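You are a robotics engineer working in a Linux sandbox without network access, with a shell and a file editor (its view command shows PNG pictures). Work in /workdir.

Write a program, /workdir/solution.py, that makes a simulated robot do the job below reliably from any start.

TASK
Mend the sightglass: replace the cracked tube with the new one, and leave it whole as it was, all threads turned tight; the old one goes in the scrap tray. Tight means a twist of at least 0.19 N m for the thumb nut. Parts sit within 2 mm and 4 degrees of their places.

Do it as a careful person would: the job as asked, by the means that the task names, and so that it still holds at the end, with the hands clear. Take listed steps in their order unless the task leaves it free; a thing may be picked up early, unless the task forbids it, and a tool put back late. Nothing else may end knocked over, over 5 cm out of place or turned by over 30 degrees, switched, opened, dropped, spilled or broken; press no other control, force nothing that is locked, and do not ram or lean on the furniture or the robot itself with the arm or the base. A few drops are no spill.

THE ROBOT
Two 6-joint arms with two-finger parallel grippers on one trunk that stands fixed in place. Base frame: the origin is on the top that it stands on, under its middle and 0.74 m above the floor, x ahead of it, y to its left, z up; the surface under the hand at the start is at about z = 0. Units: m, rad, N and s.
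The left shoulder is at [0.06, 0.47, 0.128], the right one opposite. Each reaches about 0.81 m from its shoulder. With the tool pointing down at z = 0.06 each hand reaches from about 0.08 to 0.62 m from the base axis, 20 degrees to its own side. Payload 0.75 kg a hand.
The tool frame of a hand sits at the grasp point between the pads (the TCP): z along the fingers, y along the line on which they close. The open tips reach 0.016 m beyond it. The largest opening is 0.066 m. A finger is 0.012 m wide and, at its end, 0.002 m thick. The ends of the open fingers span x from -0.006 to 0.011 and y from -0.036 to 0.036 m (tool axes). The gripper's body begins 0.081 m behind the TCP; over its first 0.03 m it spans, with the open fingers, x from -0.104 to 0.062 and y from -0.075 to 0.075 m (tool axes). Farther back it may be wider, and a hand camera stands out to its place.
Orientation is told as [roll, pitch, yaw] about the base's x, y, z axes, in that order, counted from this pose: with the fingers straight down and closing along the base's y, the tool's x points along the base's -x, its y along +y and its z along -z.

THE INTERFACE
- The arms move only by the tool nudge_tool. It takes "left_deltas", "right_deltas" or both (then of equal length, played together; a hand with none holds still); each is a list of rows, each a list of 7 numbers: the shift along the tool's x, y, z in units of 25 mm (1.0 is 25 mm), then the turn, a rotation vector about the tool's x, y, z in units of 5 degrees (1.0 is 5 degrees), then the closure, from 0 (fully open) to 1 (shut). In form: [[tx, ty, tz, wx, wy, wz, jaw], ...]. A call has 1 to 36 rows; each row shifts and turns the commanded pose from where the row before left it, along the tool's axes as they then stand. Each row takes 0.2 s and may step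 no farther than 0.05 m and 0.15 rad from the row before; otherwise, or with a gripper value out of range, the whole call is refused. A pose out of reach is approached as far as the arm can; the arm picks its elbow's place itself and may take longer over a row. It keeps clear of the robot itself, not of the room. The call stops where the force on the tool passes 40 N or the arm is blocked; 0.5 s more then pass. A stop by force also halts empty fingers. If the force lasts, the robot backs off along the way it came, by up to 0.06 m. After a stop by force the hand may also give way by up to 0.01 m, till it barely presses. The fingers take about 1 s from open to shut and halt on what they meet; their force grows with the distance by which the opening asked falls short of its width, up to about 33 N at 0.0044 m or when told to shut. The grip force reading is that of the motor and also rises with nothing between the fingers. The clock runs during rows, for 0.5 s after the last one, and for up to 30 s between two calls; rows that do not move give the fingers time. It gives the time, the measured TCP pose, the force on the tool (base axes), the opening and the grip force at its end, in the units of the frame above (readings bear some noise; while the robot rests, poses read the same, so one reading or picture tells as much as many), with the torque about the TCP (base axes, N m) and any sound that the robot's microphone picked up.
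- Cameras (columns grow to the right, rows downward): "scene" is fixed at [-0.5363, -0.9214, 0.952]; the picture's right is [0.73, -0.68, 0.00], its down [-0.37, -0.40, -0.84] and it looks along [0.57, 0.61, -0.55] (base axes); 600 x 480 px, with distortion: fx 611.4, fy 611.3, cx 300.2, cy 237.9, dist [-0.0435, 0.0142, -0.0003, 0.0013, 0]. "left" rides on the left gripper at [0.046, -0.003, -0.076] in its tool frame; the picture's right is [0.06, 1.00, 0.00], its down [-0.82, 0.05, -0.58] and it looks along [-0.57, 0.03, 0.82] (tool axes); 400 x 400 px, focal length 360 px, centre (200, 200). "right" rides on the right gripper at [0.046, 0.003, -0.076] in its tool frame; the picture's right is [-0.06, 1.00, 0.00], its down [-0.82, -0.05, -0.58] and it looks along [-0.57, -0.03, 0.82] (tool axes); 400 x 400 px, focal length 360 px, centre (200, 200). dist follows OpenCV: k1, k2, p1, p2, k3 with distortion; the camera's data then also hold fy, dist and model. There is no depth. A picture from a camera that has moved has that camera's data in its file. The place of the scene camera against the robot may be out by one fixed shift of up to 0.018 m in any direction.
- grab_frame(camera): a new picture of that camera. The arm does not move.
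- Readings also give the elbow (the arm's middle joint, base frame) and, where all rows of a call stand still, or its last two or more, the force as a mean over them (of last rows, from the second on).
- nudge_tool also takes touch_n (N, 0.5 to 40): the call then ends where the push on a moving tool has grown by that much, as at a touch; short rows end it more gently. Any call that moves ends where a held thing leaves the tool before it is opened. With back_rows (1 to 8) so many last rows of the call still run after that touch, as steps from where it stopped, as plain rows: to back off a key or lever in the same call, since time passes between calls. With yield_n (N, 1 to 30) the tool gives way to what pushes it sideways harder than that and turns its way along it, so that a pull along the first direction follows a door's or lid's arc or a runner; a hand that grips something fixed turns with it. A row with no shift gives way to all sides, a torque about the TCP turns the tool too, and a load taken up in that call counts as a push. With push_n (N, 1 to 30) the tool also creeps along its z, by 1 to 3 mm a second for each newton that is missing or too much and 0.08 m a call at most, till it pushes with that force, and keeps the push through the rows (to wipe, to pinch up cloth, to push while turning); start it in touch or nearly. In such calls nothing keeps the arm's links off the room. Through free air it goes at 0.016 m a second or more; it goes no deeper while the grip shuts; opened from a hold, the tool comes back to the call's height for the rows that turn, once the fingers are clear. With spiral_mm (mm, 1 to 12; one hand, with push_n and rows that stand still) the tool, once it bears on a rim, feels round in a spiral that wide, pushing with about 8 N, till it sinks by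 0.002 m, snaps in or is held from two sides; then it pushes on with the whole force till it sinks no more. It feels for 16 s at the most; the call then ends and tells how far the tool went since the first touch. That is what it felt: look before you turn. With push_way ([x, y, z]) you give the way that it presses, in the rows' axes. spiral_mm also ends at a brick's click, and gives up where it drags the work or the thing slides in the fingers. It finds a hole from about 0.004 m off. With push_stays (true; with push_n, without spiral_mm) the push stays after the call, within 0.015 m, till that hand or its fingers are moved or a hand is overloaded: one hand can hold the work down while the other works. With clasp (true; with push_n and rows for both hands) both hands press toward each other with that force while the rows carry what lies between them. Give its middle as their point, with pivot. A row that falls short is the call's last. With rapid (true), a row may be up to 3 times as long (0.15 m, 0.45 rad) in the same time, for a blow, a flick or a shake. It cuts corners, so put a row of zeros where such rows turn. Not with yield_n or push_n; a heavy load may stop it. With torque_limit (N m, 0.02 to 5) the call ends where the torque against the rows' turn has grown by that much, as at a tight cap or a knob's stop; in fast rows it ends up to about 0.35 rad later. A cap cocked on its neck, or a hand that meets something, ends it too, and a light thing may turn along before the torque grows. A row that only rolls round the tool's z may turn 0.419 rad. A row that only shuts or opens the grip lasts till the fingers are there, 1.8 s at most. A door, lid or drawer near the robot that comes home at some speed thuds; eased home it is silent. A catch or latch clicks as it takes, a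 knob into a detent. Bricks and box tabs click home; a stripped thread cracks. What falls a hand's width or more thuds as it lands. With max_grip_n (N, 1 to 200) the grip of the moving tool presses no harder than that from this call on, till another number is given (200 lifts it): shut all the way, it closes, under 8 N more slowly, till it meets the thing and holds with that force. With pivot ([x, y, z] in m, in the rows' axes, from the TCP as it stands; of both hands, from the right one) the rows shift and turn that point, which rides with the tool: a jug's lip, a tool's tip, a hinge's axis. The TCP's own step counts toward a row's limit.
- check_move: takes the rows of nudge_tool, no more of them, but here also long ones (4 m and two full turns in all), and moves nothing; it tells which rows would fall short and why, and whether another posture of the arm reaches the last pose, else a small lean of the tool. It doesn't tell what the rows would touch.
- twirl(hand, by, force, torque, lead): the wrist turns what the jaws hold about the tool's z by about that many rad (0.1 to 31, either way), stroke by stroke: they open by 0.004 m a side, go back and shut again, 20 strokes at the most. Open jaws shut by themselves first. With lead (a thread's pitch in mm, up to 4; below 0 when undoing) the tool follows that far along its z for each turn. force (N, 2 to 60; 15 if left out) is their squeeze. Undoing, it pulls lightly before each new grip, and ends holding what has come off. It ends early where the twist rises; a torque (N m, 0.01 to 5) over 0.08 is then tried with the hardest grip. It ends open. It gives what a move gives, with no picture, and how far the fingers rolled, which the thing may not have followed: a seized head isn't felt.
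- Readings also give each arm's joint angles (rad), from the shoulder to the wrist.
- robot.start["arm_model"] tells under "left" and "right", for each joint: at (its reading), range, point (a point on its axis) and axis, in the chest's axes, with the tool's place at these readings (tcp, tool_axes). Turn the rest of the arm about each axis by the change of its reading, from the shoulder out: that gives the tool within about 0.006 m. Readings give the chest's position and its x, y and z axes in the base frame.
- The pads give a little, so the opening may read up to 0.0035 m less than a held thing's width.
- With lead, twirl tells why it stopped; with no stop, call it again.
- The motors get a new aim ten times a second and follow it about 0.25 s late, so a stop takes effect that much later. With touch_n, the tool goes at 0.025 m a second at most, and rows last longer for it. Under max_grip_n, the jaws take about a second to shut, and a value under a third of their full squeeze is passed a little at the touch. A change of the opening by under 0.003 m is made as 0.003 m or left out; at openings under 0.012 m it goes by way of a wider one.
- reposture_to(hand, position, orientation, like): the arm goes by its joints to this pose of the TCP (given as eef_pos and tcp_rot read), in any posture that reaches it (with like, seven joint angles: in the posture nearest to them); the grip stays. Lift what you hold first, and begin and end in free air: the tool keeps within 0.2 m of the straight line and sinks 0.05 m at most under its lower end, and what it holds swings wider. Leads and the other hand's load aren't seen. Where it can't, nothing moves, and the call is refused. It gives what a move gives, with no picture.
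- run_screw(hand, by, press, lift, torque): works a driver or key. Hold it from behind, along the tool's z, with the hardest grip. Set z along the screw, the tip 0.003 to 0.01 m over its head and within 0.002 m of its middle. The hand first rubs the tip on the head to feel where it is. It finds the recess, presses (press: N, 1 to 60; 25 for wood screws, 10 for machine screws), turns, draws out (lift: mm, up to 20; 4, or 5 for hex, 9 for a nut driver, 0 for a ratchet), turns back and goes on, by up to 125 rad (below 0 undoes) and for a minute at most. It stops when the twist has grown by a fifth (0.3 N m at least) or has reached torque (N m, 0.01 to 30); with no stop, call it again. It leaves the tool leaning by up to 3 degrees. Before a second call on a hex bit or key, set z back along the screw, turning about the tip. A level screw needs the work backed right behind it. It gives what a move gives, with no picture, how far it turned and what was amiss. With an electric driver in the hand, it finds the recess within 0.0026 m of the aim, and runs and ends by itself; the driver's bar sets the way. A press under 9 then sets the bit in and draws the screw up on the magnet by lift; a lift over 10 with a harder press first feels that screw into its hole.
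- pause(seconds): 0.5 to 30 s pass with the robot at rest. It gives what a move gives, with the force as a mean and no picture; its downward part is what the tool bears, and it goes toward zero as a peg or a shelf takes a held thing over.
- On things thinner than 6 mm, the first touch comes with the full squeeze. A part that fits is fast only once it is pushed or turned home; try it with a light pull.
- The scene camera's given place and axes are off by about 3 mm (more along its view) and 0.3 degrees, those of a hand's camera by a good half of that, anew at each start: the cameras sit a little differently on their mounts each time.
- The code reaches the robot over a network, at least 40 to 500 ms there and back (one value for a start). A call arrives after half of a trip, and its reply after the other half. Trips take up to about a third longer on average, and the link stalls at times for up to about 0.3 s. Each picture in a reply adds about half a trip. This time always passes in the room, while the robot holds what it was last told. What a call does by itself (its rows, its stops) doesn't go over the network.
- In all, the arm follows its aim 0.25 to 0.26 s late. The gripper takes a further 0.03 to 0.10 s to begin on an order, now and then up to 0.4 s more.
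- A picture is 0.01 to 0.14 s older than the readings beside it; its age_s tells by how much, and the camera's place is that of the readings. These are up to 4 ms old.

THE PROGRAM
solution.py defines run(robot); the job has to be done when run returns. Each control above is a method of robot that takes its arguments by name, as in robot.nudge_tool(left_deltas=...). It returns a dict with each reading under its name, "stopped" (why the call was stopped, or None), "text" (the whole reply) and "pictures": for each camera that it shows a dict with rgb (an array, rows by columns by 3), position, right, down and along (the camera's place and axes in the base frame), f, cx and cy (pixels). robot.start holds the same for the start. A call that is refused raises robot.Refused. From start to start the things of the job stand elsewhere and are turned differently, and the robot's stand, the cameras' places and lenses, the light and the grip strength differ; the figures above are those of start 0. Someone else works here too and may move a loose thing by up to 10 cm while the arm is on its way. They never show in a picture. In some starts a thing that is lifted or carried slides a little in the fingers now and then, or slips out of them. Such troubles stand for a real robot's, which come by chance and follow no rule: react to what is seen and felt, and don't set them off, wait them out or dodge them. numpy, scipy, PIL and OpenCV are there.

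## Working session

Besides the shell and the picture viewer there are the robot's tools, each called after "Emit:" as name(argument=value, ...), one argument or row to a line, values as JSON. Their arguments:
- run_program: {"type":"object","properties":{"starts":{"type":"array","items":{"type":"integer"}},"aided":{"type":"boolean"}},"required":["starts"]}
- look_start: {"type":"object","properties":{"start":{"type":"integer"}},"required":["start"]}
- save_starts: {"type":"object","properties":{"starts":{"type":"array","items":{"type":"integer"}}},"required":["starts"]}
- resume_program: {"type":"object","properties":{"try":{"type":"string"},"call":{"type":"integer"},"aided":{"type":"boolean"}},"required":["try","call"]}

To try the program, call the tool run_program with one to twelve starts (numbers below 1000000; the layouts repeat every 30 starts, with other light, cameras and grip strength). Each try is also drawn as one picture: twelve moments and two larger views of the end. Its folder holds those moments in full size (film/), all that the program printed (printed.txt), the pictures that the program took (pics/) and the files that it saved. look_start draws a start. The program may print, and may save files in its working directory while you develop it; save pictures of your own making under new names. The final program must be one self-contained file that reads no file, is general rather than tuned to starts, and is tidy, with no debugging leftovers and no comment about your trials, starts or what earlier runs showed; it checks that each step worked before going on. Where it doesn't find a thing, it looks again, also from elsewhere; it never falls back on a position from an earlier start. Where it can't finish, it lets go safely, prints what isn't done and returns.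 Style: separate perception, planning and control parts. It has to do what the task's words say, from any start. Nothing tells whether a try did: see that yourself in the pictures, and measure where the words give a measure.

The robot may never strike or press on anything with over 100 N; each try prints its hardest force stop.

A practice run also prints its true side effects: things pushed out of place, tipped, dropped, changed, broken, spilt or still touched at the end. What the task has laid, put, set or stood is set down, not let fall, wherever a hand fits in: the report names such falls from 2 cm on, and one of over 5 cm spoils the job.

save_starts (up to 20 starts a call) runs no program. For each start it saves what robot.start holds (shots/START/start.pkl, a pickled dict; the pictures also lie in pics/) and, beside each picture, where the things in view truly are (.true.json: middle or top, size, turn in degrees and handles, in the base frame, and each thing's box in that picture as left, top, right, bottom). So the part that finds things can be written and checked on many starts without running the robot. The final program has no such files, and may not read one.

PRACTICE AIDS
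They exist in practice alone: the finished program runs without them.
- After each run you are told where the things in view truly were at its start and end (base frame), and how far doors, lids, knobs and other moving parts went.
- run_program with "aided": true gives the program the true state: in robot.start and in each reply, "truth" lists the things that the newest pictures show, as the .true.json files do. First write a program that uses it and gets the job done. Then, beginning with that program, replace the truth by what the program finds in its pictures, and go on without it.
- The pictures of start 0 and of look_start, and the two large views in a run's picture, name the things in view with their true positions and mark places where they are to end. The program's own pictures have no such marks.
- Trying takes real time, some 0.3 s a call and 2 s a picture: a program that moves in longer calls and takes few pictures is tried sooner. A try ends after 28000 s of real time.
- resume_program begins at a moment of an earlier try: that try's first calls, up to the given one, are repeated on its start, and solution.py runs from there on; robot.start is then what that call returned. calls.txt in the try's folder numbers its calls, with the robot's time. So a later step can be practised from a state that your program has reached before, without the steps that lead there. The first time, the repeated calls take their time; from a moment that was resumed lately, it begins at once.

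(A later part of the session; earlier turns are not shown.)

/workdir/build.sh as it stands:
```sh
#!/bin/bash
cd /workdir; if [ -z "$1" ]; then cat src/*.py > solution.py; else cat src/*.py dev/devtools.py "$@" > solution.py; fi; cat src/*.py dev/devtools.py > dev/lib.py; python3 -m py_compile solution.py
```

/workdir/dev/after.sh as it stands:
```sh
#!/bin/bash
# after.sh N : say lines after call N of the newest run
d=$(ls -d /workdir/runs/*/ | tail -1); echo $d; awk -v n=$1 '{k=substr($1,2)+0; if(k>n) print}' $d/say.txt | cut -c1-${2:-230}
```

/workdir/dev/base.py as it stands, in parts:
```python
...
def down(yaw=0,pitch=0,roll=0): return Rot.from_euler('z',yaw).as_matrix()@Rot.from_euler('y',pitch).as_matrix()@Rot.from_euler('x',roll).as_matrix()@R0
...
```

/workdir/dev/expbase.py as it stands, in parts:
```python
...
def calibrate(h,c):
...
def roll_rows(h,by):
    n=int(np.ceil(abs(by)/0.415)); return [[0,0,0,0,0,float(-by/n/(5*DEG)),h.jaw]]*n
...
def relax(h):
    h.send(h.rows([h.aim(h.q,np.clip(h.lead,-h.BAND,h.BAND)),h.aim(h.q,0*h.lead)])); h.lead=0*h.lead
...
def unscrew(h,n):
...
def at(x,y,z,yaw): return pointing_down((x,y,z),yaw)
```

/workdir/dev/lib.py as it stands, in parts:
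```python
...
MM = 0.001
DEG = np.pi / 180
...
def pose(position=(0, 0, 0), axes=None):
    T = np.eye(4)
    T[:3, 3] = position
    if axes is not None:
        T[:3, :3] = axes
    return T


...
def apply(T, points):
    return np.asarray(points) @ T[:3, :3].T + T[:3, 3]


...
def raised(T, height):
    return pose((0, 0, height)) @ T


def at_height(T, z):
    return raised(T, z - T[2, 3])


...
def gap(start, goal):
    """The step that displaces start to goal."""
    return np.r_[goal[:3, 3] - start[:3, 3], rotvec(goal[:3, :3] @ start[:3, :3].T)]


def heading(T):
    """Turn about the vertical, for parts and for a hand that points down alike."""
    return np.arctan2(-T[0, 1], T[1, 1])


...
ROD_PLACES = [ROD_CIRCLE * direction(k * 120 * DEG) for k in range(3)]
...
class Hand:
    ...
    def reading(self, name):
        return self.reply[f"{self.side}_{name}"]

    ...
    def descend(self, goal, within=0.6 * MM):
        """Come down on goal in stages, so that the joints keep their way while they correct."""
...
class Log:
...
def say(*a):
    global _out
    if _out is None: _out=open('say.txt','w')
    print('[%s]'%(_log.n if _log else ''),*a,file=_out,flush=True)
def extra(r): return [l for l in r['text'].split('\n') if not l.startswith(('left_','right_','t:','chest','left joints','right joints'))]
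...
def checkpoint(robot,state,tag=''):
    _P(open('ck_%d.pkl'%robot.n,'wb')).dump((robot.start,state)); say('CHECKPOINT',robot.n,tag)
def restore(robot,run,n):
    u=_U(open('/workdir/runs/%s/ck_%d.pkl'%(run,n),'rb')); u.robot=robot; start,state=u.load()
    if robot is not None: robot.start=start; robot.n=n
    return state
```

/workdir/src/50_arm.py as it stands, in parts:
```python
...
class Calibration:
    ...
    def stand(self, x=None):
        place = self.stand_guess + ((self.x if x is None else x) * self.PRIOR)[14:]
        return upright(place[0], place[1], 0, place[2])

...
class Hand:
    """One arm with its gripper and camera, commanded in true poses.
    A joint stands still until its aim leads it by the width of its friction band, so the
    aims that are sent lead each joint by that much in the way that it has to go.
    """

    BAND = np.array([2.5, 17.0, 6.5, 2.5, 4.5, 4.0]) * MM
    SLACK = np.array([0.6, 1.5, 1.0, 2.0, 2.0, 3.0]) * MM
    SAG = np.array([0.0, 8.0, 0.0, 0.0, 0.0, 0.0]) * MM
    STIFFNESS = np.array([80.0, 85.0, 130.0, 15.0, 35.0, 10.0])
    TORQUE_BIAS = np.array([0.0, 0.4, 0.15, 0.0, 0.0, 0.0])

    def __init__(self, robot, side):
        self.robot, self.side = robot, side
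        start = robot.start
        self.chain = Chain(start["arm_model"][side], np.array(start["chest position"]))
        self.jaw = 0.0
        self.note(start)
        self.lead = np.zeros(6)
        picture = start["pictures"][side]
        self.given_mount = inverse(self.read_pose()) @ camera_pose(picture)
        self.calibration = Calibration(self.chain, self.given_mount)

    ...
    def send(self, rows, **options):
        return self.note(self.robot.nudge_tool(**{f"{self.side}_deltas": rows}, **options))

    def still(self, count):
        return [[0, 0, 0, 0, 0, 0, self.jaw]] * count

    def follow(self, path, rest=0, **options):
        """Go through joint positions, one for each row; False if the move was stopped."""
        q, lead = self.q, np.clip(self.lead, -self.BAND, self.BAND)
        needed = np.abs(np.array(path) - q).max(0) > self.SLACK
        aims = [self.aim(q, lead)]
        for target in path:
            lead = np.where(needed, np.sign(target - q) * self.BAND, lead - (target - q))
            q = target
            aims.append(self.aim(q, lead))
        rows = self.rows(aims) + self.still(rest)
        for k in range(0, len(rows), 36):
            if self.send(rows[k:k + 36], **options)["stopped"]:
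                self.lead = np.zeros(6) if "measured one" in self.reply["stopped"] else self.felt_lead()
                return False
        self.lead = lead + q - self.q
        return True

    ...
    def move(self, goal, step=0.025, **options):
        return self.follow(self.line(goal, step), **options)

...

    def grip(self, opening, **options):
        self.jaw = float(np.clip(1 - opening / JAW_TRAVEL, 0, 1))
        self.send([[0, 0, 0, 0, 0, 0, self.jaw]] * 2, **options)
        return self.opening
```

View /tmp/m.png

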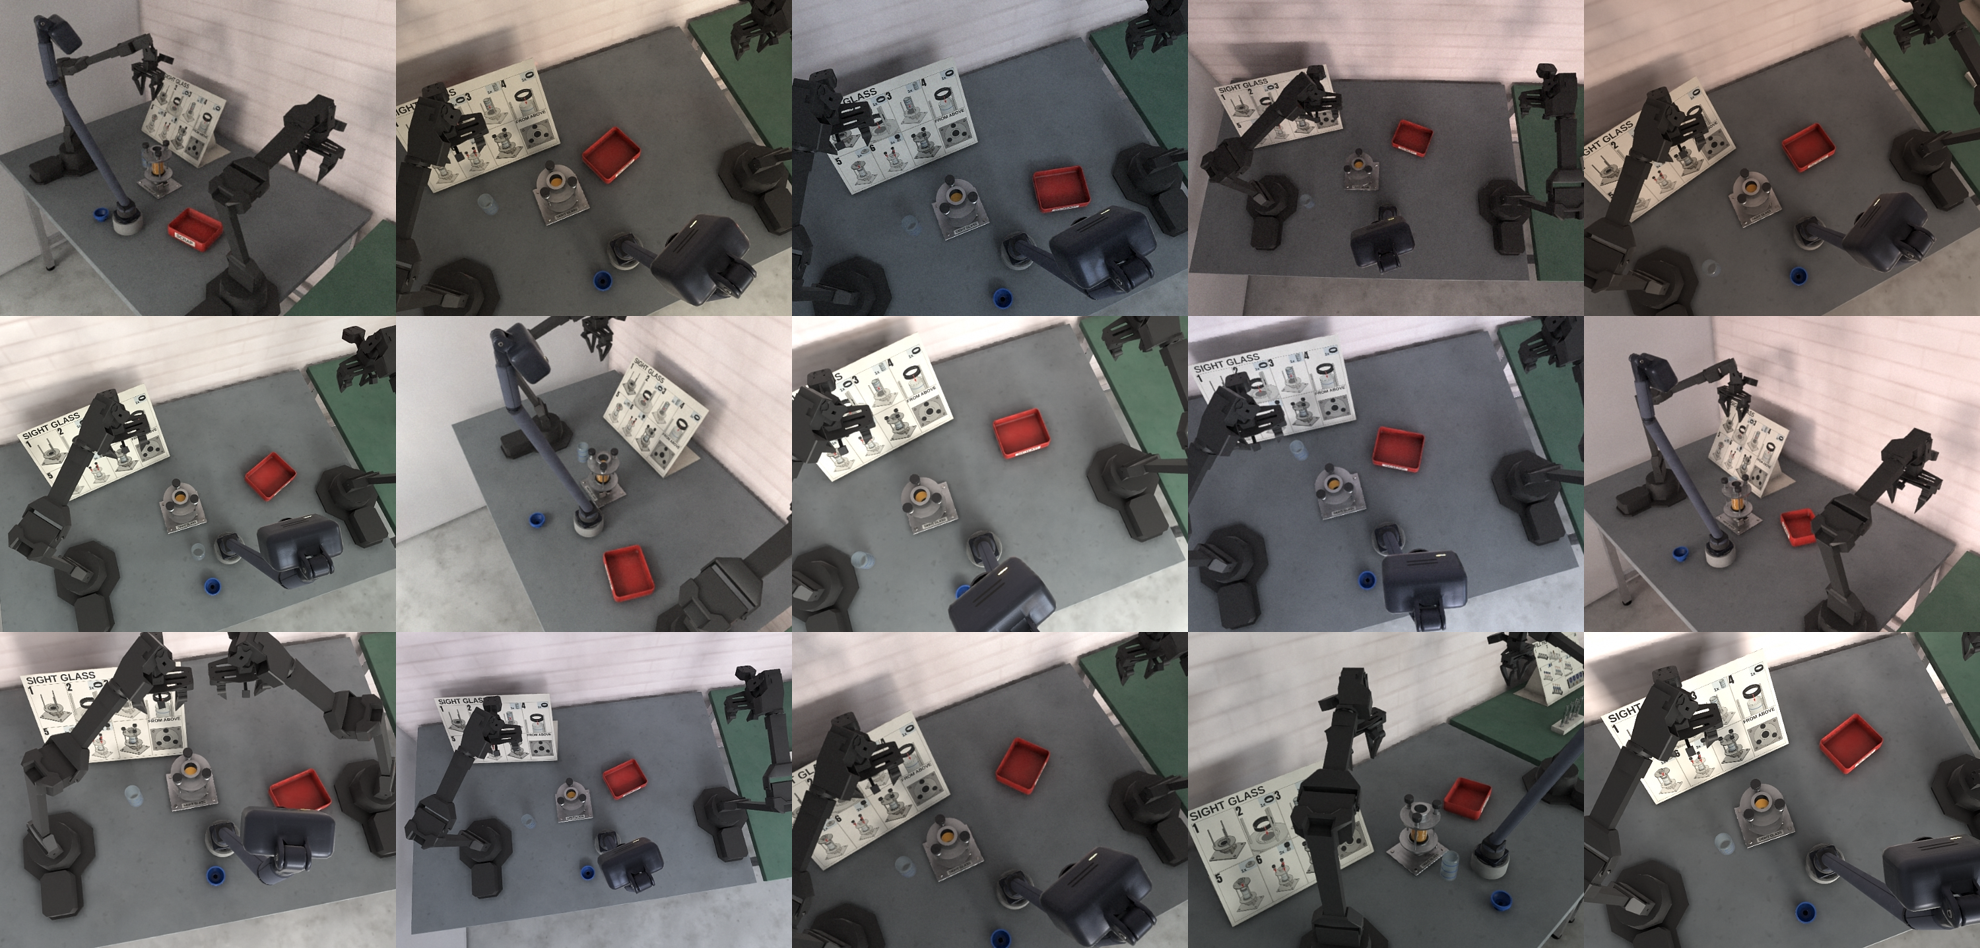

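View /tmp/m2.png

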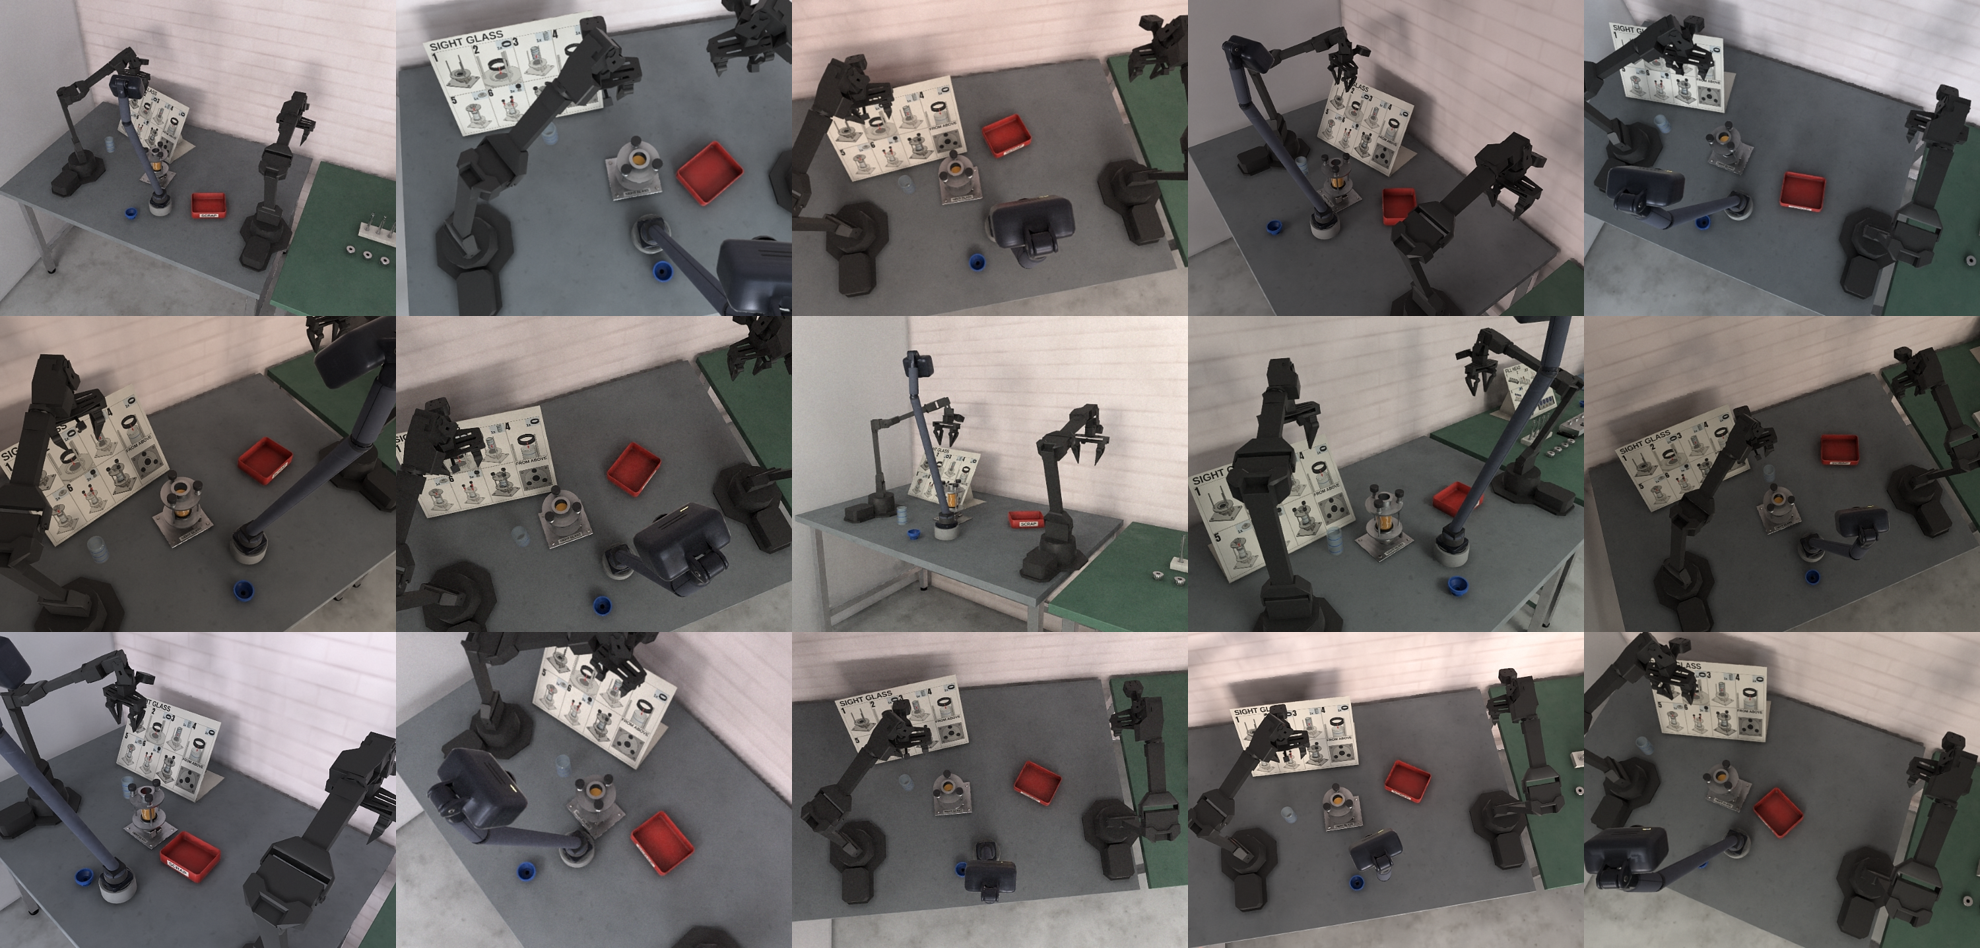

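```bash
cd /workdir && cat > dev/layouts.py <<'E'
import json,pickle,numpy as np
def layout(s):
    T={}
    for c in ('left','right','scene'):
        for t in json.load(open(f'/workdir/shots/{s}/pics/000_{c}.true.json'))['things']: T[t['name']]=t
    g=lambda n: ((T[n].get('centre') or T[n]['top'])[:2]+[T[n]['yaw']]) if n in T else None
    return dict(S=g('top flange') or g('cracked tube'),N=g('new tube'),T=g('scrap tray'),L=g('leaflet'))
if __name__=='__main__':
  np.set_printoptions(precision=2,suppress=True)
  for s in range(30):
    st=pickle.load(open(f'/workdir/shots/{s}/start.pkl','rb')); l=layout(s)
    print(s,l['S'] and l['S'][:2],'N',l['N'] and l['N'][:2],'T',l['T'],'L',l['L'],np.array(st['left_eef_pos']),np.array(st['right_eef_pos'][:2]))
E
python3 dev/layouts.py; python3 -c "
import pickle,numpy as np
np.set_printoptions(precision=3,suppress=True)
st=pickle.load(open('shots/2/start.pkl','rb')); m=st['arm_model']['left']
for k in m: print(k,np.array(m[k]).tolist())
print([k for k in st])"
```

```text
0 [0.22, 0.11] N [0.271, 0.253] T [0.143, -0.185, -78.0] L [0.513, 0.299, -92.0] [0.28 0.22 0.33] [ 0.3  -0.47]
1 [0.22, 0.11] N [0.276, 0.314] T [0.287, -0.086, -70.0] L [0.488, 0.256, -89.0] [0.3  0.29 0.33] [ 0.3  -0.47]
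2 [0.17, 0.11] N [0.177, 0.252] T [0.119, -0.193, -103.0] L [0.454, 0.189, -87.0] [0.3  0.29 0.36] [ 0.3  -0.47]
3 [0.17, 0.11] N [0.051, 0.316] T [0.336, -0.1, -111.0] L [0.422, 0.431, -75.0] [0.28 0.22 0.33] [ 0.3  -0.47]
4 [0.17, 0.11] N [0.033, 0.313] T [0.26, -0.135, -85.0] L [0.424, 0.314, -77.0] [0.27 0.23 0.33] [ 0.3  -0.47]
5 [0.17, 0.11] N [0.015, 0.102] T [0.198, -0.226, -66.0] L [0.453, 0.317, -81.0] [0.28 0.21 0.33] [ 0.3  -0.47]
6 [0.12, 0.11] N [0.13, 0.277] T [0.013, -0.22, -106.0] L [0.433, 0.25, -88.0] [0.27 0.41 0.36] [ 0.3  -0.47]
7 [0.17, 0.11] N [0.082, 0.327] T [0.293, -0.226, -91.0] L [0.477, 0.177, -80.0] [0.29 0.21 0.33] [ 0.3  -0.47]
8 [0.17, 0.11] N [0.337, 0.201] T [0.267, -0.105, -116.0] L [0.509, 0.208, -91.0] [0.27 0.23 0.33] [ 0.3  -0.47]
9 [0.17, 0.11] N [0.264, 0.258] T [0.294, -0.101, -118.0] L [0.437, 0.353, -95.0] [0.31 0.28 0.33] [ 0.3  -0.47]
10 [0.17, 0.06] N [0.166, 0.231] T [0.083, -0.248, -77.0] L [0.398, 0.253, -95.0] [0.27 0.1  0.33] [ 0.28 -0.09]
11 [0.17, 0.11] N [0.122, 0.29] T [0.247, -0.11, -72.0] L [0.494, 0.353, -96.0] [0.29 0.3  0.33] [ 0.3  -0.47]
12 [0.17, 0.11] N [0.177, 0.243] T [0.325, -0.191, -52.0] L [0.402, 0.268, -82.0] [0.29 0.21 0.33] [ 0.3  -0.47]
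13 [0.17, 0.11] N [0.054, 0.109] T [0.212, -0.172, -71.0] L [0.374, 0.402, -96.0] [0.27 0.23 0.33] [ 0.3  -0.47]
14 [0.17, 0.11] N [0.132, 0.231] T [0.3, -0.199, -69.0] L [0.435, 0.189, -83.0] [0.28 0.22 0.33] [ 0.3  -0.47]
15 [0.17, 0.11] N [0.248, 0.438] T [0.086, -0.194, -64.0] L [0.437, 0.276, -108.0] [0.31 0.28 0.36] [ 0.3  -0.47]
16 [0.17, 0.01] N [0.324, 0.223] T [0.135, -0.196, -61.0] L [0.478, 0.268, -88.0] [0.28 0.09 0.33] [ 0.29 -0.2 ]
17 [0.17, 0.11] N [0.189, 0.287] T [0.324, -0.083, -74.0] L [0.365, 0.287, -84.0] [0.29 0.3  0.33] [ 0.3  -0.47]
18 [0.12, 0.11] N [0.065, 0.303] T [0.261, -0.081, -124.0] L [0.375, 0.312, -75.0] [0.28 0.31 0.33] [ 0.3  -0.47]
19 [0.17, 0.11] N [0.18, 0.397] T [0.129, -0.194, -79.0] L [0.38, 0.432, -79.0] [0.27 0.23 0.33] [ 0.3  -0.47]
20 [0.17, 0.11] N [0.194, 0.357] T [0.219, -0.233, -76.0] L [0.42, 0.268, -80.0] [0.3  0.29 0.33] [ 0.3  -0.47]
21 [0.17, 0.11] N [0.166, 0.247] T [0.261, -0.157, -57.0] L [0.405, 0.292, -97.0] [0.28 0.31 0.33] [ 0.3  -0.47]
22 [0.17, 0.11] N [-0.006, 0.256] T [0.317, -0.196, -51.0] L [0.413, 0.362, -96.0] [0.27 0.23 0.33] [ 0.3  -0.47]
23 [0.17, 0.11] N [0.233, 0.245] T [0.148, -0.211, -86.0] L [0.406, 0.325, -90.0] [0.31 0.29 0.33] [ 0.3  -0.47]
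24 [0.17, 0.06] N [0.327, 0.037] T [0.326, -0.267, -113.0] L [0.471, 0.311, -86.0] [0.27 0.1  0.33] [ 0.3  -0.47]
25 [0.22, 0.11] N [0.292, 0.306] T [0.213, -0.079, -85.0] L [0.503, 0.311, -85.0] [0.27 0.23 0.33] [ 0.3  -0.47]
26 [0.12, 0.06] N [0.128, 0.221] T [0.197, -0.144, -94.0] L [0.346, 0.306, -76.0] [0.29 0.2  0.33] [ 0.3  -0.47]
27 [0.22, 0.11] N [0.288, 0.275] T [0.246, -0.216, -123.0] L [0.506, 0.252, -81.0] [0.29 0.2  0.33] [ 0.3  -0.47]
28 [0.17, 0.11] N [0.183, 0.305] T [0.252, -0.155, -124.0] L [0.463, 0.228, -92.0] [0.27 0.22 0.33] [ 0.3  -0.47]
29 [0.17, 0.11] N [0.21, 0.479] T [0.158, -0.096, -116.0] L [0.445, 0.289, -74.0] [0.31 0.28 0.33] [ 0.3  -0.47]
at [0.64019, -0.08535, 0.0, 1.21615, -0.00105, 2.01795, 0.64036]
range [[-3.05433, 3.05433], [-1.81514, 1.22173], [0.0, 0.0], [0.03491, 3.10669], [-3.05433, 3.05433], [-1.8326, 2.19911], [-3.05433, 3.05433]]
point [[0.06, 0.47, -0.048], [0.06, 0.47, 0.0], [0.06, 0.47, 0.0], [0.0871, 0.4498, 0.304], [0.2322, 0.3418, 0.3892], [0.3048, 0.2877, 0.4318], [0.3042, 0.2882, 0.3271]]
axis [[0.0, 0.0, -1.0], [0.5973, 0.802, 0.0], [0.0, 0.0, 0.0], [0.5973, 0.802, 0.0], [-0.7256, 0.5404, -0.426], [0.5969, 0.8023, 0.001], [0.0051, -0.005, 1.0]]
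slides [False, False, False, False, False, False, False]
tcp [0.3038, 0.2887, 0.2321]
tool_axes [[-1.0, -0.0015, 0.0043], [-0.0015, 1.0, 0.005], [-0.0043, 0.005, -1.0]]
['stopped', 'text', 't', 'left_eef_pos', 'left_tcp_rot', 'left_contact_force', 'left_ft_torque', 'left_width', 'left_grasp_force', 'left_joint angles', 'left_elbow', 'right_eef_pos', 'right_tcp_rot', 'right_contact_force', 'right_ft_torque', 'right_width', 'right_grasp_force', 'right_joint angles', 'right_elbow', 'chest position', 'chest axes', 'pictures', 'arm_model']
```

```bash
cd /workdir && python3 - <<'E'
import re
p='src/50_arm.py'; s=open(p).read()
s=s.replace('''        q, lead = self.q, np.clip(self.lead, -self.BAND, self.BAND)
        needed''','''        q, lead = self.q, self.lead if self.pressing else np.clip(self.lead, -self.BAND, self.BAND)
        self.pressing = False
        needed''')
s=s.replace('''        self.lead = np.zeros(6)
        picture''','''        self.lead = np.zeros(6)
        self.pressing = False
        picture''')
s=s.replace('''    def grip(self''','''    def press(self, goal, step=2 * MM):
        """Go down to goal in short steps, till something holds the hand up; False if it does."""
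        while self.T[2, 3] > goal[2, 3] + 0.5 * MM:
            z = self.T[2, 3]
            self.move(at_height(goal, z - step), rest=2)
            self.pressing = True
            if self.T[2, 3] > z - 0.25 * step:
                return False
        return True

    def grip(self''')
open(p,'w').write(s)
E
cat > dev/exp7.py <<'E'
def run(robot):
    global _log
    robot=_log=Log(robot); h=Hand(robot,'left'); calibrate(h,(0.17,0.11)); S=h.calibration.stand()
    n=apply(S,ROD_PLACES[0]); say('S',S[:3,3],heading(S))
    h.move(at(n[0],n[1],0.23,-1.05)); dz=unscrew(h,n); say('dz',dz)
    checkpoint(robot,dict(h=h,S=S,n=n))
E
./build.sh dev/expbase.py dev/exp7.py
```

```text
(no output)
```

Emit:
run_program(
  starts=[2],
  aided=true,
)

```text
start 2: the program ran to its end; ended at 105 s after 53 calls; force stops 0; side effects: sg nut is still touched; picture: runs/022_start2/film.png
truly, at the start (base frame, m): new tube middle [0.177, 0.252, 0.038], turned 138.0 degrees; top flange middle [0.17, 0.11, 0.152], turned -90.0 degrees; thumb nut middle [0.214, 0.11, 0.164], turned -90.0 degrees; thumb nut middle [0.148, 0.148, 0.164], turned -90.0 degrees; thumb nut middle [0.148, 0.072, 0.164], turned -90.0 degrees; cracked tube middle [0.17, 0.11, 0.099], turned -90.0 degrees; scrap tray top [0.119, -0.193, 0.004], turned -103.0 degrees; leaflet middle [0.454, 0.189, 0.133], turned -87.0 degrees
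truly, at the end (base frame, m): new tube middle [0.177, 0.252, 0.038], turned 138.0 degrees; rubber seal middle [0.17, 0.11, 0.134], turned -90.0 degrees; top flange middle [0.17, 0.11, 0.152], turned -90.0 degrees; thumb nut middle [0.214, 0.11, 0.198], turned 32.0 degrees; thumb nut middle [0.148, 0.148, 0.164], turned -90.0 degrees; thumb nut middle [0.148, 0.072, 0.164], turned -90.0 degrees; cracked tube middle [0.17, 0.11, 0.099], turned -90.0 degrees; scrap tray top [0.119, -0.193, 0.004], turned -103.0 degrees; leaflet middle [0.454, 0.189, 0.133], turned -87.0 degrees; can bell middle [-0.1, 0.09, 0.015], turned -77.0 degrees; scrap tray middle [0.119, -0.193, 0.02], turned -103.0 degrees
```

```bash
cd /workdir && dev/after.sh 12 260
```

```text
/workdir/runs/022_start2/
[25] down t 35.8 p [205.5  108.01 187.86] yaw 124.3 tilt 0.3 miss [ 1.44  0.16 -0.64 -0.05 -0.31 -0.3 ] w 0.036 g 0.1 F [1.2, -0.9, 0.0] T [-0.27, -0.01, 0.01]  
[26] turned t 39.9 p [203.94 107.27 188.95] yaw 90.7 tilt 0.5 miss [ -0.11  -0.58   0.45  -0.17  -0.45 -33.88] w 0.0241 g 33.0 F [1.7, -2.9, 3.7] T [0.29, 0.33, -0.05]  
[27] back t 43.7 p [204.49 107.84 188.84] yaw 125.0 tilt 0.4 miss [ 0.44 -0.01  0.34 -0.18 -0.37  0.45] w 0.0364 g 0.0 F [-0.1, -0.9, 0.1] T [-0.1, 0.04, 0.06]  
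[28] turned t 47.9 p [204.55 107.06 189.03] yaw 90.3 tilt 0.6 miss [  0.49  -0.78   0.53  -0.2   -0.58 -34.28] w 0.0245 g 33.6 F [-1.0, -0.6, 0.3] T [0.17, -0.15, -0.04]  
[29] back t 51.7 p [204.89 108.04 188.82] yaw 125.1 tilt 0.5 miss [ 0.84  0.19  0.32 -0.27 -0.45  0.51] w 0.0353 g 0.1 F [2.0, -5.1, 2.7] T [0.1, 0.13, 0.05]  
[30] turned t 55.7 p [204.34 107.75 189.34] yaw 90.2 tilt 0.5 miss [  0.28  -0.1    0.84  -0.19  -0.46 -34.4 ] w 0.0245 g 33.4 F [-1.2, -0.8, 0.0] T [0.17, -0.19, -0.04]  
[31] back t 59.5 p [204.5  107.85 189.42] yaw 124.8 tilt 0.5 miss [ 0.44  0.    0.92 -0.28 -0.44  0.22] w 0.0353 g 0.1 F [0.5, -2.9, 2.7] T [0.18, 0.08, -0.01]  
[32] turned t 63.5 p [204.43 107.46 190.34] yaw 90.4 tilt 0.5 miss [  0.38  -0.39   1.84  -0.24  -0.47 -34.18] w 0.0245 g 33.7 F [-2.0, 2.7, -1.2] T [-0.09, -0.17, -0.05]  
[33] back t 67.4 p [205.29 108.24 190.12] yaw 124.8 tilt 0.5 miss [ 1.23  0.39  1.62 -0.25 -0.49  0.22] w 0.0353 g 0.2 F [0.4, -0.1, 0.7] T [-0.01, 0.04, 0.05]  
[39] turned t 78.1 p [204.52 107.92 188.02] yaw 91.3 tilt 0.0 miss [  0.47   0.07  -0.48  -0.03   0.03 -33.33] w 0.0245 g 32.9 F [0.8, -2.7, -0.2] T [-0.16, -0.2, -0.05]  
[40] back t 81.9 p [204.47 108.8  188.41] yaw 125.9 tilt 0.1 miss [ 0.41  0.95 -0.09  0.06  0.09  1.29] w 0.0353 g 0.0 F [1.5, -3.0, -1.3] T [-0.15, 0.02, 0.03]  
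[43] turned t 88.3 p [204.34 107.64 189.47] yaw 89.3 tilt 0.3 miss [  0.29  -0.2    0.97  -0.04  -0.32 -35.33] w 0.0245 g 33.3 F [2.6, -7.7, 5.2] T [0.41, 0.15, -0.03]  
[44] pull t 89.5 p [204.34 107.55 189.47] yaw 89.5 tilt 0.3 miss [-0.   -0.1   0.    0.01 -0.    0.23] w 0.0245 g 33.2 F [-1.4, 7.3, -21.1] T [-0.42, -0.2, -0.08]  
[46] back t 94.1 p [203.9  106.98 191.44] yaw 124.1 tilt 0.4 miss [-0.16 -0.87  2.94 -0.1  -0.42 -0.48] w 0.0353 g 0.1 F [2.5, -5.2, 0.0] T [0.21, 0.03, 0.03]  
[50] turned t 101.9 p [205.11 108.5  188.61] yaw 91.1 tilt 0.2 miss [  1.06   0.65   0.11  -0.23   0.02 -33.5 ] w 0.0245 g 33.2 F [-1.2, 0.3, -0.8] T [-0.11, -0.07, -0.03]  
[51] pull t 103.1 p [204.9  108.32 191.81] yaw 91.1 tilt 0.2 miss [-0.22 -0.18  3.2   0.    0.    0.04] w 0.0245 g 33.2 F [-2.3, 4.4, -4.5] T [-0.26, -0.02, -0.02]  
[53] up t 104.9 p [204.5  108.56 216.51] yaw 91.1 tilt 0.2  w 0.0245 g 32.9 F [-0.4, -1.2, -5.9] T [-0.23, -0.09, 0.01]  
[53] thumb nut [0.214, 0.11, 0.198] y32.0 t1; thumb nut [0.148, 0.148, 0.164] y-90.0 t0; thumb nut [0.148, 0.072, 0.164] y-90.0 t0
[53] dz 0.03661240629412629
[53] CHECKPOINT 53 
```

```bash
cd /workdir && cat > dev/exp7.py <<'E'
def run(robot):
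    global _log
    robot=_log=Log(robot); st=restore(robot,'022_start2',53); h,S,n=st['h'],st['S'],st['n']
    def tr(): return [ (t['centre'],t['yaw'],t['tilt']) for t in robot.truth if t['name']=='thumb nut'][:1]
    def rep(tag,T0): say(tag,gap(T0,h.T)*1e3,h.opening,h.reading('contact_force'),h.reading('ft_torque'),(h.reply['stopped'] or '')[:20],tr(),extra(h.reply))
    yaw=heading(h.T); G=at(n[0]+0.0006,n[1],0.1885,yaw)
    for dx,dy in ((0,0),(1,0),(0,1),(-1,0),(0,-1),(2,0),(0,2),(-2,0),(0,-2),(3,0),(0,3)):
        P=pose((dx*MM,dy*MM,0))@G
        h.move(raised(P,0.022)); h.descend(raised(P,0.012),0.4*MM); rep('over %d %d'%(dx,dy),G)
        ok=h.press(raised(P,-0.004)); rep('  press',G)
        h.move(raised(h.T,0.012),step=0.003)
    checkpoint(robot,dict(h=h,S=S,n=n))
E
./build.sh dev/expbase.py dev/exp7.py
```

```text
(no output)
```

Emit:
resume_program(
  try="022_start2",
  call=53,
  aided=true,
)

```text
start 2: the program ran to its end; ended at 281 s after 138 calls; force stops 0; side effects: sg nut is still touched; picture: runs/023_start2/film.png
truly, at the start (base frame, m): new tube middle [0.177, 0.252, 0.038], turned 138.0 degrees; top flange middle [0.17, 0.11, 0.152], turned -90.0 degrees; thumb nut middle [0.214, 0.11, 0.164], turned -90.0 degrees; thumb nut middle [0.148, 0.148, 0.164], turned -90.0 degrees; thumb nut middle [0.148, 0.072, 0.164], turned -90.0 degrees; cracked tube middle [0.17, 0.11, 0.099], turned -90.0 degrees; scrap tray top [0.119, -0.193, 0.004], turned -103.0 degrees; leaflet middle [0.454, 0.189, 0.133], turned -87.0 degrees
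truly, at the end (base frame, m): new tube middle [0.177, 0.252, 0.038], turned 138.0 degrees; rubber seal middle [0.17, 0.11, 0.134], turned -90.0 degrees; top flange middle [0.17, 0.11, 0.152], turned -90.0 degrees; thumb nut middle [0.213, 0.115, 0.188], turned 31.0 degrees; thumb nut middle [0.148, 0.148, 0.164], turned -90.0 degrees; thumb nut middle [0.148, 0.072, 0.164], turned -90.0 degrees; cracked tube middle [0.17, 0.11, 0.099], turned -90.0 degrees; scrap tray top [0.119, -0.193, 0.004], turned -103.0 degrees; leaflet middle [0.454, 0.189, 0.133], turned -87.0 degrees; can bell middle [-0.1, 0.09, 0.015], turned -77.0 degrees; scrap tray middle [0.119, -0.193, 0.02], turned -103.0 degrees
```

```bash
cd /workdir && dev/after.sh 12 260
```

```text
/workdir/runs/023_start2/
[58] over 0 0 [ 0.01  0.04 11.   -1.24 -1.23  0.99] 0.0245 [0.9, -3.3, -4.7] [-0.14, -0.04, 0.0]  [([0.214, 0.11, 0.181], 32.0, 0)] []
[60]   press [ 0.43 -0.    6.73  1.54  0.97  1.3 ] 0.0245 [0.6, -1.4, 10.0] [0.24, 0.13, -0.02]  [([0.215, 0.109, 0.177], 32.0, 0)] []
[70] over 1 0 [ 1.89  0.   13.61 -2.55 -0.26  0.67] 0.0245 [0.0, -0.6, 2.5] [0.15, -0.03, -0.03]  [([0.216, 0.109, 0.183], 32.0, 0)] []
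[76]   press [-0.04  0.56 -0.19 -3.57  1.5   0.29] 0.0245 [-0.4, -5.9, 17.5] [0.41, 0.32, -0.01]  [([0.214, 0.11, 0.17], 32.0, 0)] []
[82] over 0 1 [ 0.21  1.32 11.4   1.53 -0.96 -3.13] 0.0245 [-1.5, 5.7, -1.4] [0.0, 0.0, -0.04]  [([0.215, 0.111, 0.181], 32.0, 0)] []
[87]   press [-0.13  0.76 -0.1  -3.46  0.5   0.32] 0.0245 [0.5, -1.7, 8.8] [0.14, 0.13, -0.08]  [([0.214, 0.11, 0.17], 32.0, 0)] []
[94] over -1 0 [-1.09  0.25 11.53  1.47  2.01 -1.26] 0.0245 [-1.5, 0.6, -6.1] [-0.18, -0.16, -0.01]  [([0.213, 0.11, 0.182], 32.0, 0)] []
[101]   press [-0.43  0.59 -0.03 -2.93 -3.53  2.43] 0.0245 [5.9, -8.2, 6.1] [0.41, 0.38, 0.02]  [([0.214, 0.11, 0.17], 32.0, 0)] []
[111] over 0 -1 [-0.19 -1.55 13.21 -5.35  0.46  1.77] 0.0245 [3.0, -7.0, 0.8] [-0.27, -0.04, -0.03]  [([0.214, 0.108, 0.183], 32.0, 0)] []
[114]   press [-0.28 -1.76 11.43 -1.69  0.82 -7.17] 0.0245 [3.0, -10.3, 2.7] [0.18, 0.13, 0.02]  [([0.214, 0.108, 0.181], 31.0, 0)] []
[121] over 2 0 [ 2.1  -0.   11.63  3.38 -0.79 -3.3 ] 0.0245 [-4.1, 9.6, -4.7] [-0.2, -0.08, 0.0]  [([0.216, 0.109, 0.182], 31.0, 0)] []
[125]   press [ 2.21  0.07  8.72 -1.78  0.8  -1.83] 0.0245 [5.1, -10.9, 3.4] [0.25, 0.06, -0.05]  [([0.217, 0.11, 0.179], 31.0, 0)] []
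[135] over 0 2 [-0.49  2.33 12.    1.59  0.02 -0.19] 0.0245 [-2.0, 6.2, -2.8] [-0.22, -0.14, 0.01]  [([0.214, 0.112, 0.182], 31.0, 0)] []
[142]   press [-0.23  0.76 -0.1  -4.58  0.44 -2.64] 0.0245 [1.0, -0.4, 8.9] [-0.1, 0.11, 0.02]  [([0.214, 0.11, 0.17], 31.0, 0)] []
[150] over -2 0 [-1.89 -0.22 12.82 -0.14  0.82  3.69] 0.0245 [2.0, -4.5, -2.9] [-0.2, -0.06, -0.05]  [([0.212, 0.109, 0.183], 32.0, 0)] []
[156]   press [-0.03  0.6   0.15 -4.77 -5.69  2.55] 0.0245 [3.7, -2.3, 7.6] [0.04, 0.08, 0.05]  [([0.214, 0.11, 0.17], 31.0, 0)] []
[166] over 0 -2 [ 0.6  -0.75 13.93  3.71 -0.8   0.42] 0.0245 [1.1, -5.4, -1.9] [0.18, 0.09, 0.04]  [([0.215, 0.109, 0.184], 31.0, 0)] []
[167]   press [ 0.6  -2.15 13.51 -5.3  -1.52 -0.23] 0.0245 [4.0, -10.7, 3.6] [0.26, 0.06, 0.0]  [([0.215, 0.107, 0.183], 31.0, 0)] []
[177] over 3 0 [ 3.38 -0.22 13.79 -6.76 -1.52 -3.19] 0.0245 [-3.1, 9.6, -4.9] [-0.16, -0.04, -0.01]  [([0.218, 0.109, 0.184], 31.0, 0)] []
[182]   press [ 3.   -0.23  8.61 -1.31 -1.25  6.22] 0.0245 [1.5, -4.8, 14.8] [0.36, 0.15, -0.02]  [([0.217, 0.109, 0.178], 31.0, 0)] []
[188] over 0 3 [ 0.11  2.81 11.36 -6.39 -1.6   0.23] 0.0245 [3.8, -10.3, 1.7] [-0.02, 0.03, 0.02]  [([0.214, 0.112, 0.181], 31.0, 0)] []
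[190]   press [-0.49  3.99  8.48 -1.51  0.76  1.36] 0.0245 [-1.7, 6.4, 3.6] [0.24, 0.13, -0.05]  [([0.214, 0.113, 0.178], 31.0, 0)] []
[191] CHECKPOINT 191 
```

```bash
cd /workdir && python3 - <<'E'
p='src/50_arm.py'; s=open(p).read()
a=s.index('    def press(self'); b=s.index('    def grip(self')
s=s[:a]+'''    def push(self):
        """The force with which the hand bears down, once it has been moving down."""
        return self.reply.get(f"{self.side}_mean force", self.reading("contact_force"))[2] - self.DRAG

    def press(self, goal, force, step=1.5 * MM):
        """Go down in short steps till the hand bears force (True) or is at goal (False)."""
        z = self.T[2, 3]
        while self.T[2, 3] > goal[2, 3] and z > goal[2, 3] - 8 * MM:
            z -= step
            self.move(at_height(goal, z), rest=2)
            self.pressing = True
            if self.push() > force:
                return True
        return False

'''+s[b:]
s=s.replace('''    TORQUE_BIAS =''','''    DRAG = 4.0
    TORQUE_BIAS =''')
open(p,'w').write(s)
E
cat > dev/exp7.py <<'E'
def run(robot):
    global _log
    robot=_log=Log(robot); st=restore(robot,'022_start2',53); h,S,n=st['h'],st['S'],st['n']
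    def tr(): return [ (t['centre'],t['yaw'],t['tilt']) for t in robot.truth if t['name']=='thumb nut'][:1]
    def rep(tag,T0): say(tag,gap(T0,h.T)[:5]*1e3,'j6 %.2f'%h.q[5],h.opening,h.reading('contact_force'),h.reading('ft_torque'),(h.reply['stopped'] or '')[:80],tr(),extra(h.reply))
    yaw=heading(h.T); G=at(n[0]+0.0006,n[1],0.1885,yaw)
    h.descend(raised(G,0.012),0.6*MM); rep('over',G)
    ok=h.press(raised(G,-0.004),8); rep('  press',G)
    relax(h); rep('relaxed',G)
    def slow(by,st):
        n=int(np.ceil(abs(by)/st)); return [[0,0,0,0,0,float(-by/n/(5*DEG)),h.jaw]]*n
    for i in range(10):
        h.jaw=1.; h.send(still(h)); h.send(slow(-2.85-h.q[5],0.415 if i<4 else 0.17),torque_limit=0.15); rep('turned',G)
        if h.reply['stopped']: break
        h.jaw=1-0.036/0.066; h.send(still(h)+roll_rows(h,2.85-h.q[5])); rep('back',G)
    checkpoint(robot,dict(h=h,S=S,n=n,G=G))
    for i in range(30):
        if h.q[5]<-2.95: break
        h.send(slow(-0.02,0.02)+still(h,2)); rep('more',G)
'''
E
sed -i '$d' dev/exp7.py; ./build.sh dev/expbase.py dev/exp7.py
```

```text
(no output)
```

Emit:
resume_program(
  try="022_start2",
  call=53,
  aided=true,
)

```text
start 2: the program ran to its end; ended at 222 s after 66 calls; force stops 0; side effects: sg nut is still touched; picture: runs/024_start2/film.png
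truly, at the start (base frame, m): new tube middle [0.177, 0.252, 0.038], turned 138.0 degrees; top flange middle [0.17, 0.11, 0.152], turned -90.0 degrees; thumb nut middle [0.214, 0.11, 0.164], turned -90.0 degrees; thumb nut middle [0.148, 0.148, 0.164], turned -90.0 degrees; thumb nut middle [0.148, 0.072, 0.164], turned -90.0 degrees; cracked tube middle [0.17, 0.11, 0.099], turned -90.0 degrees; scrap tray top [0.119, -0.193, 0.004], turned -103.0 degrees; leaflet middle [0.454, 0.189, 0.133], turned -87.0 degrees
truly, at the end (base frame, m): new tube middle [0.177, 0.252, 0.038], turned 138.0 degrees; rubber seal middle [0.169, 0.11, 0.135], turned -91.0 degrees; top flange middle [0.17, 0.11, 0.153], turned -91.0 degrees; thumb nut middle [0.214, 0.11, 0.164], turned -160.0 degrees; thumb nut middle [0.148, 0.148, 0.164], turned -90.0 degrees; thumb nut middle [0.148, 0.072, 0.164], turned -90.0 degrees; cracked tube middle [0.17, 0.11, 0.099], turned -91.0 degrees; scrap tray top [0.119, -0.193, 0.004], turned -103.0 degrees; leaflet middle [0.454, 0.189, 0.133], turned -87.0 degrees; can bell middle [-0.1, 0.09, 0.015], turned -77.0 degrees; scrap tray middle [0.119, -0.193, 0.02], turned -103.0 degrees
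```

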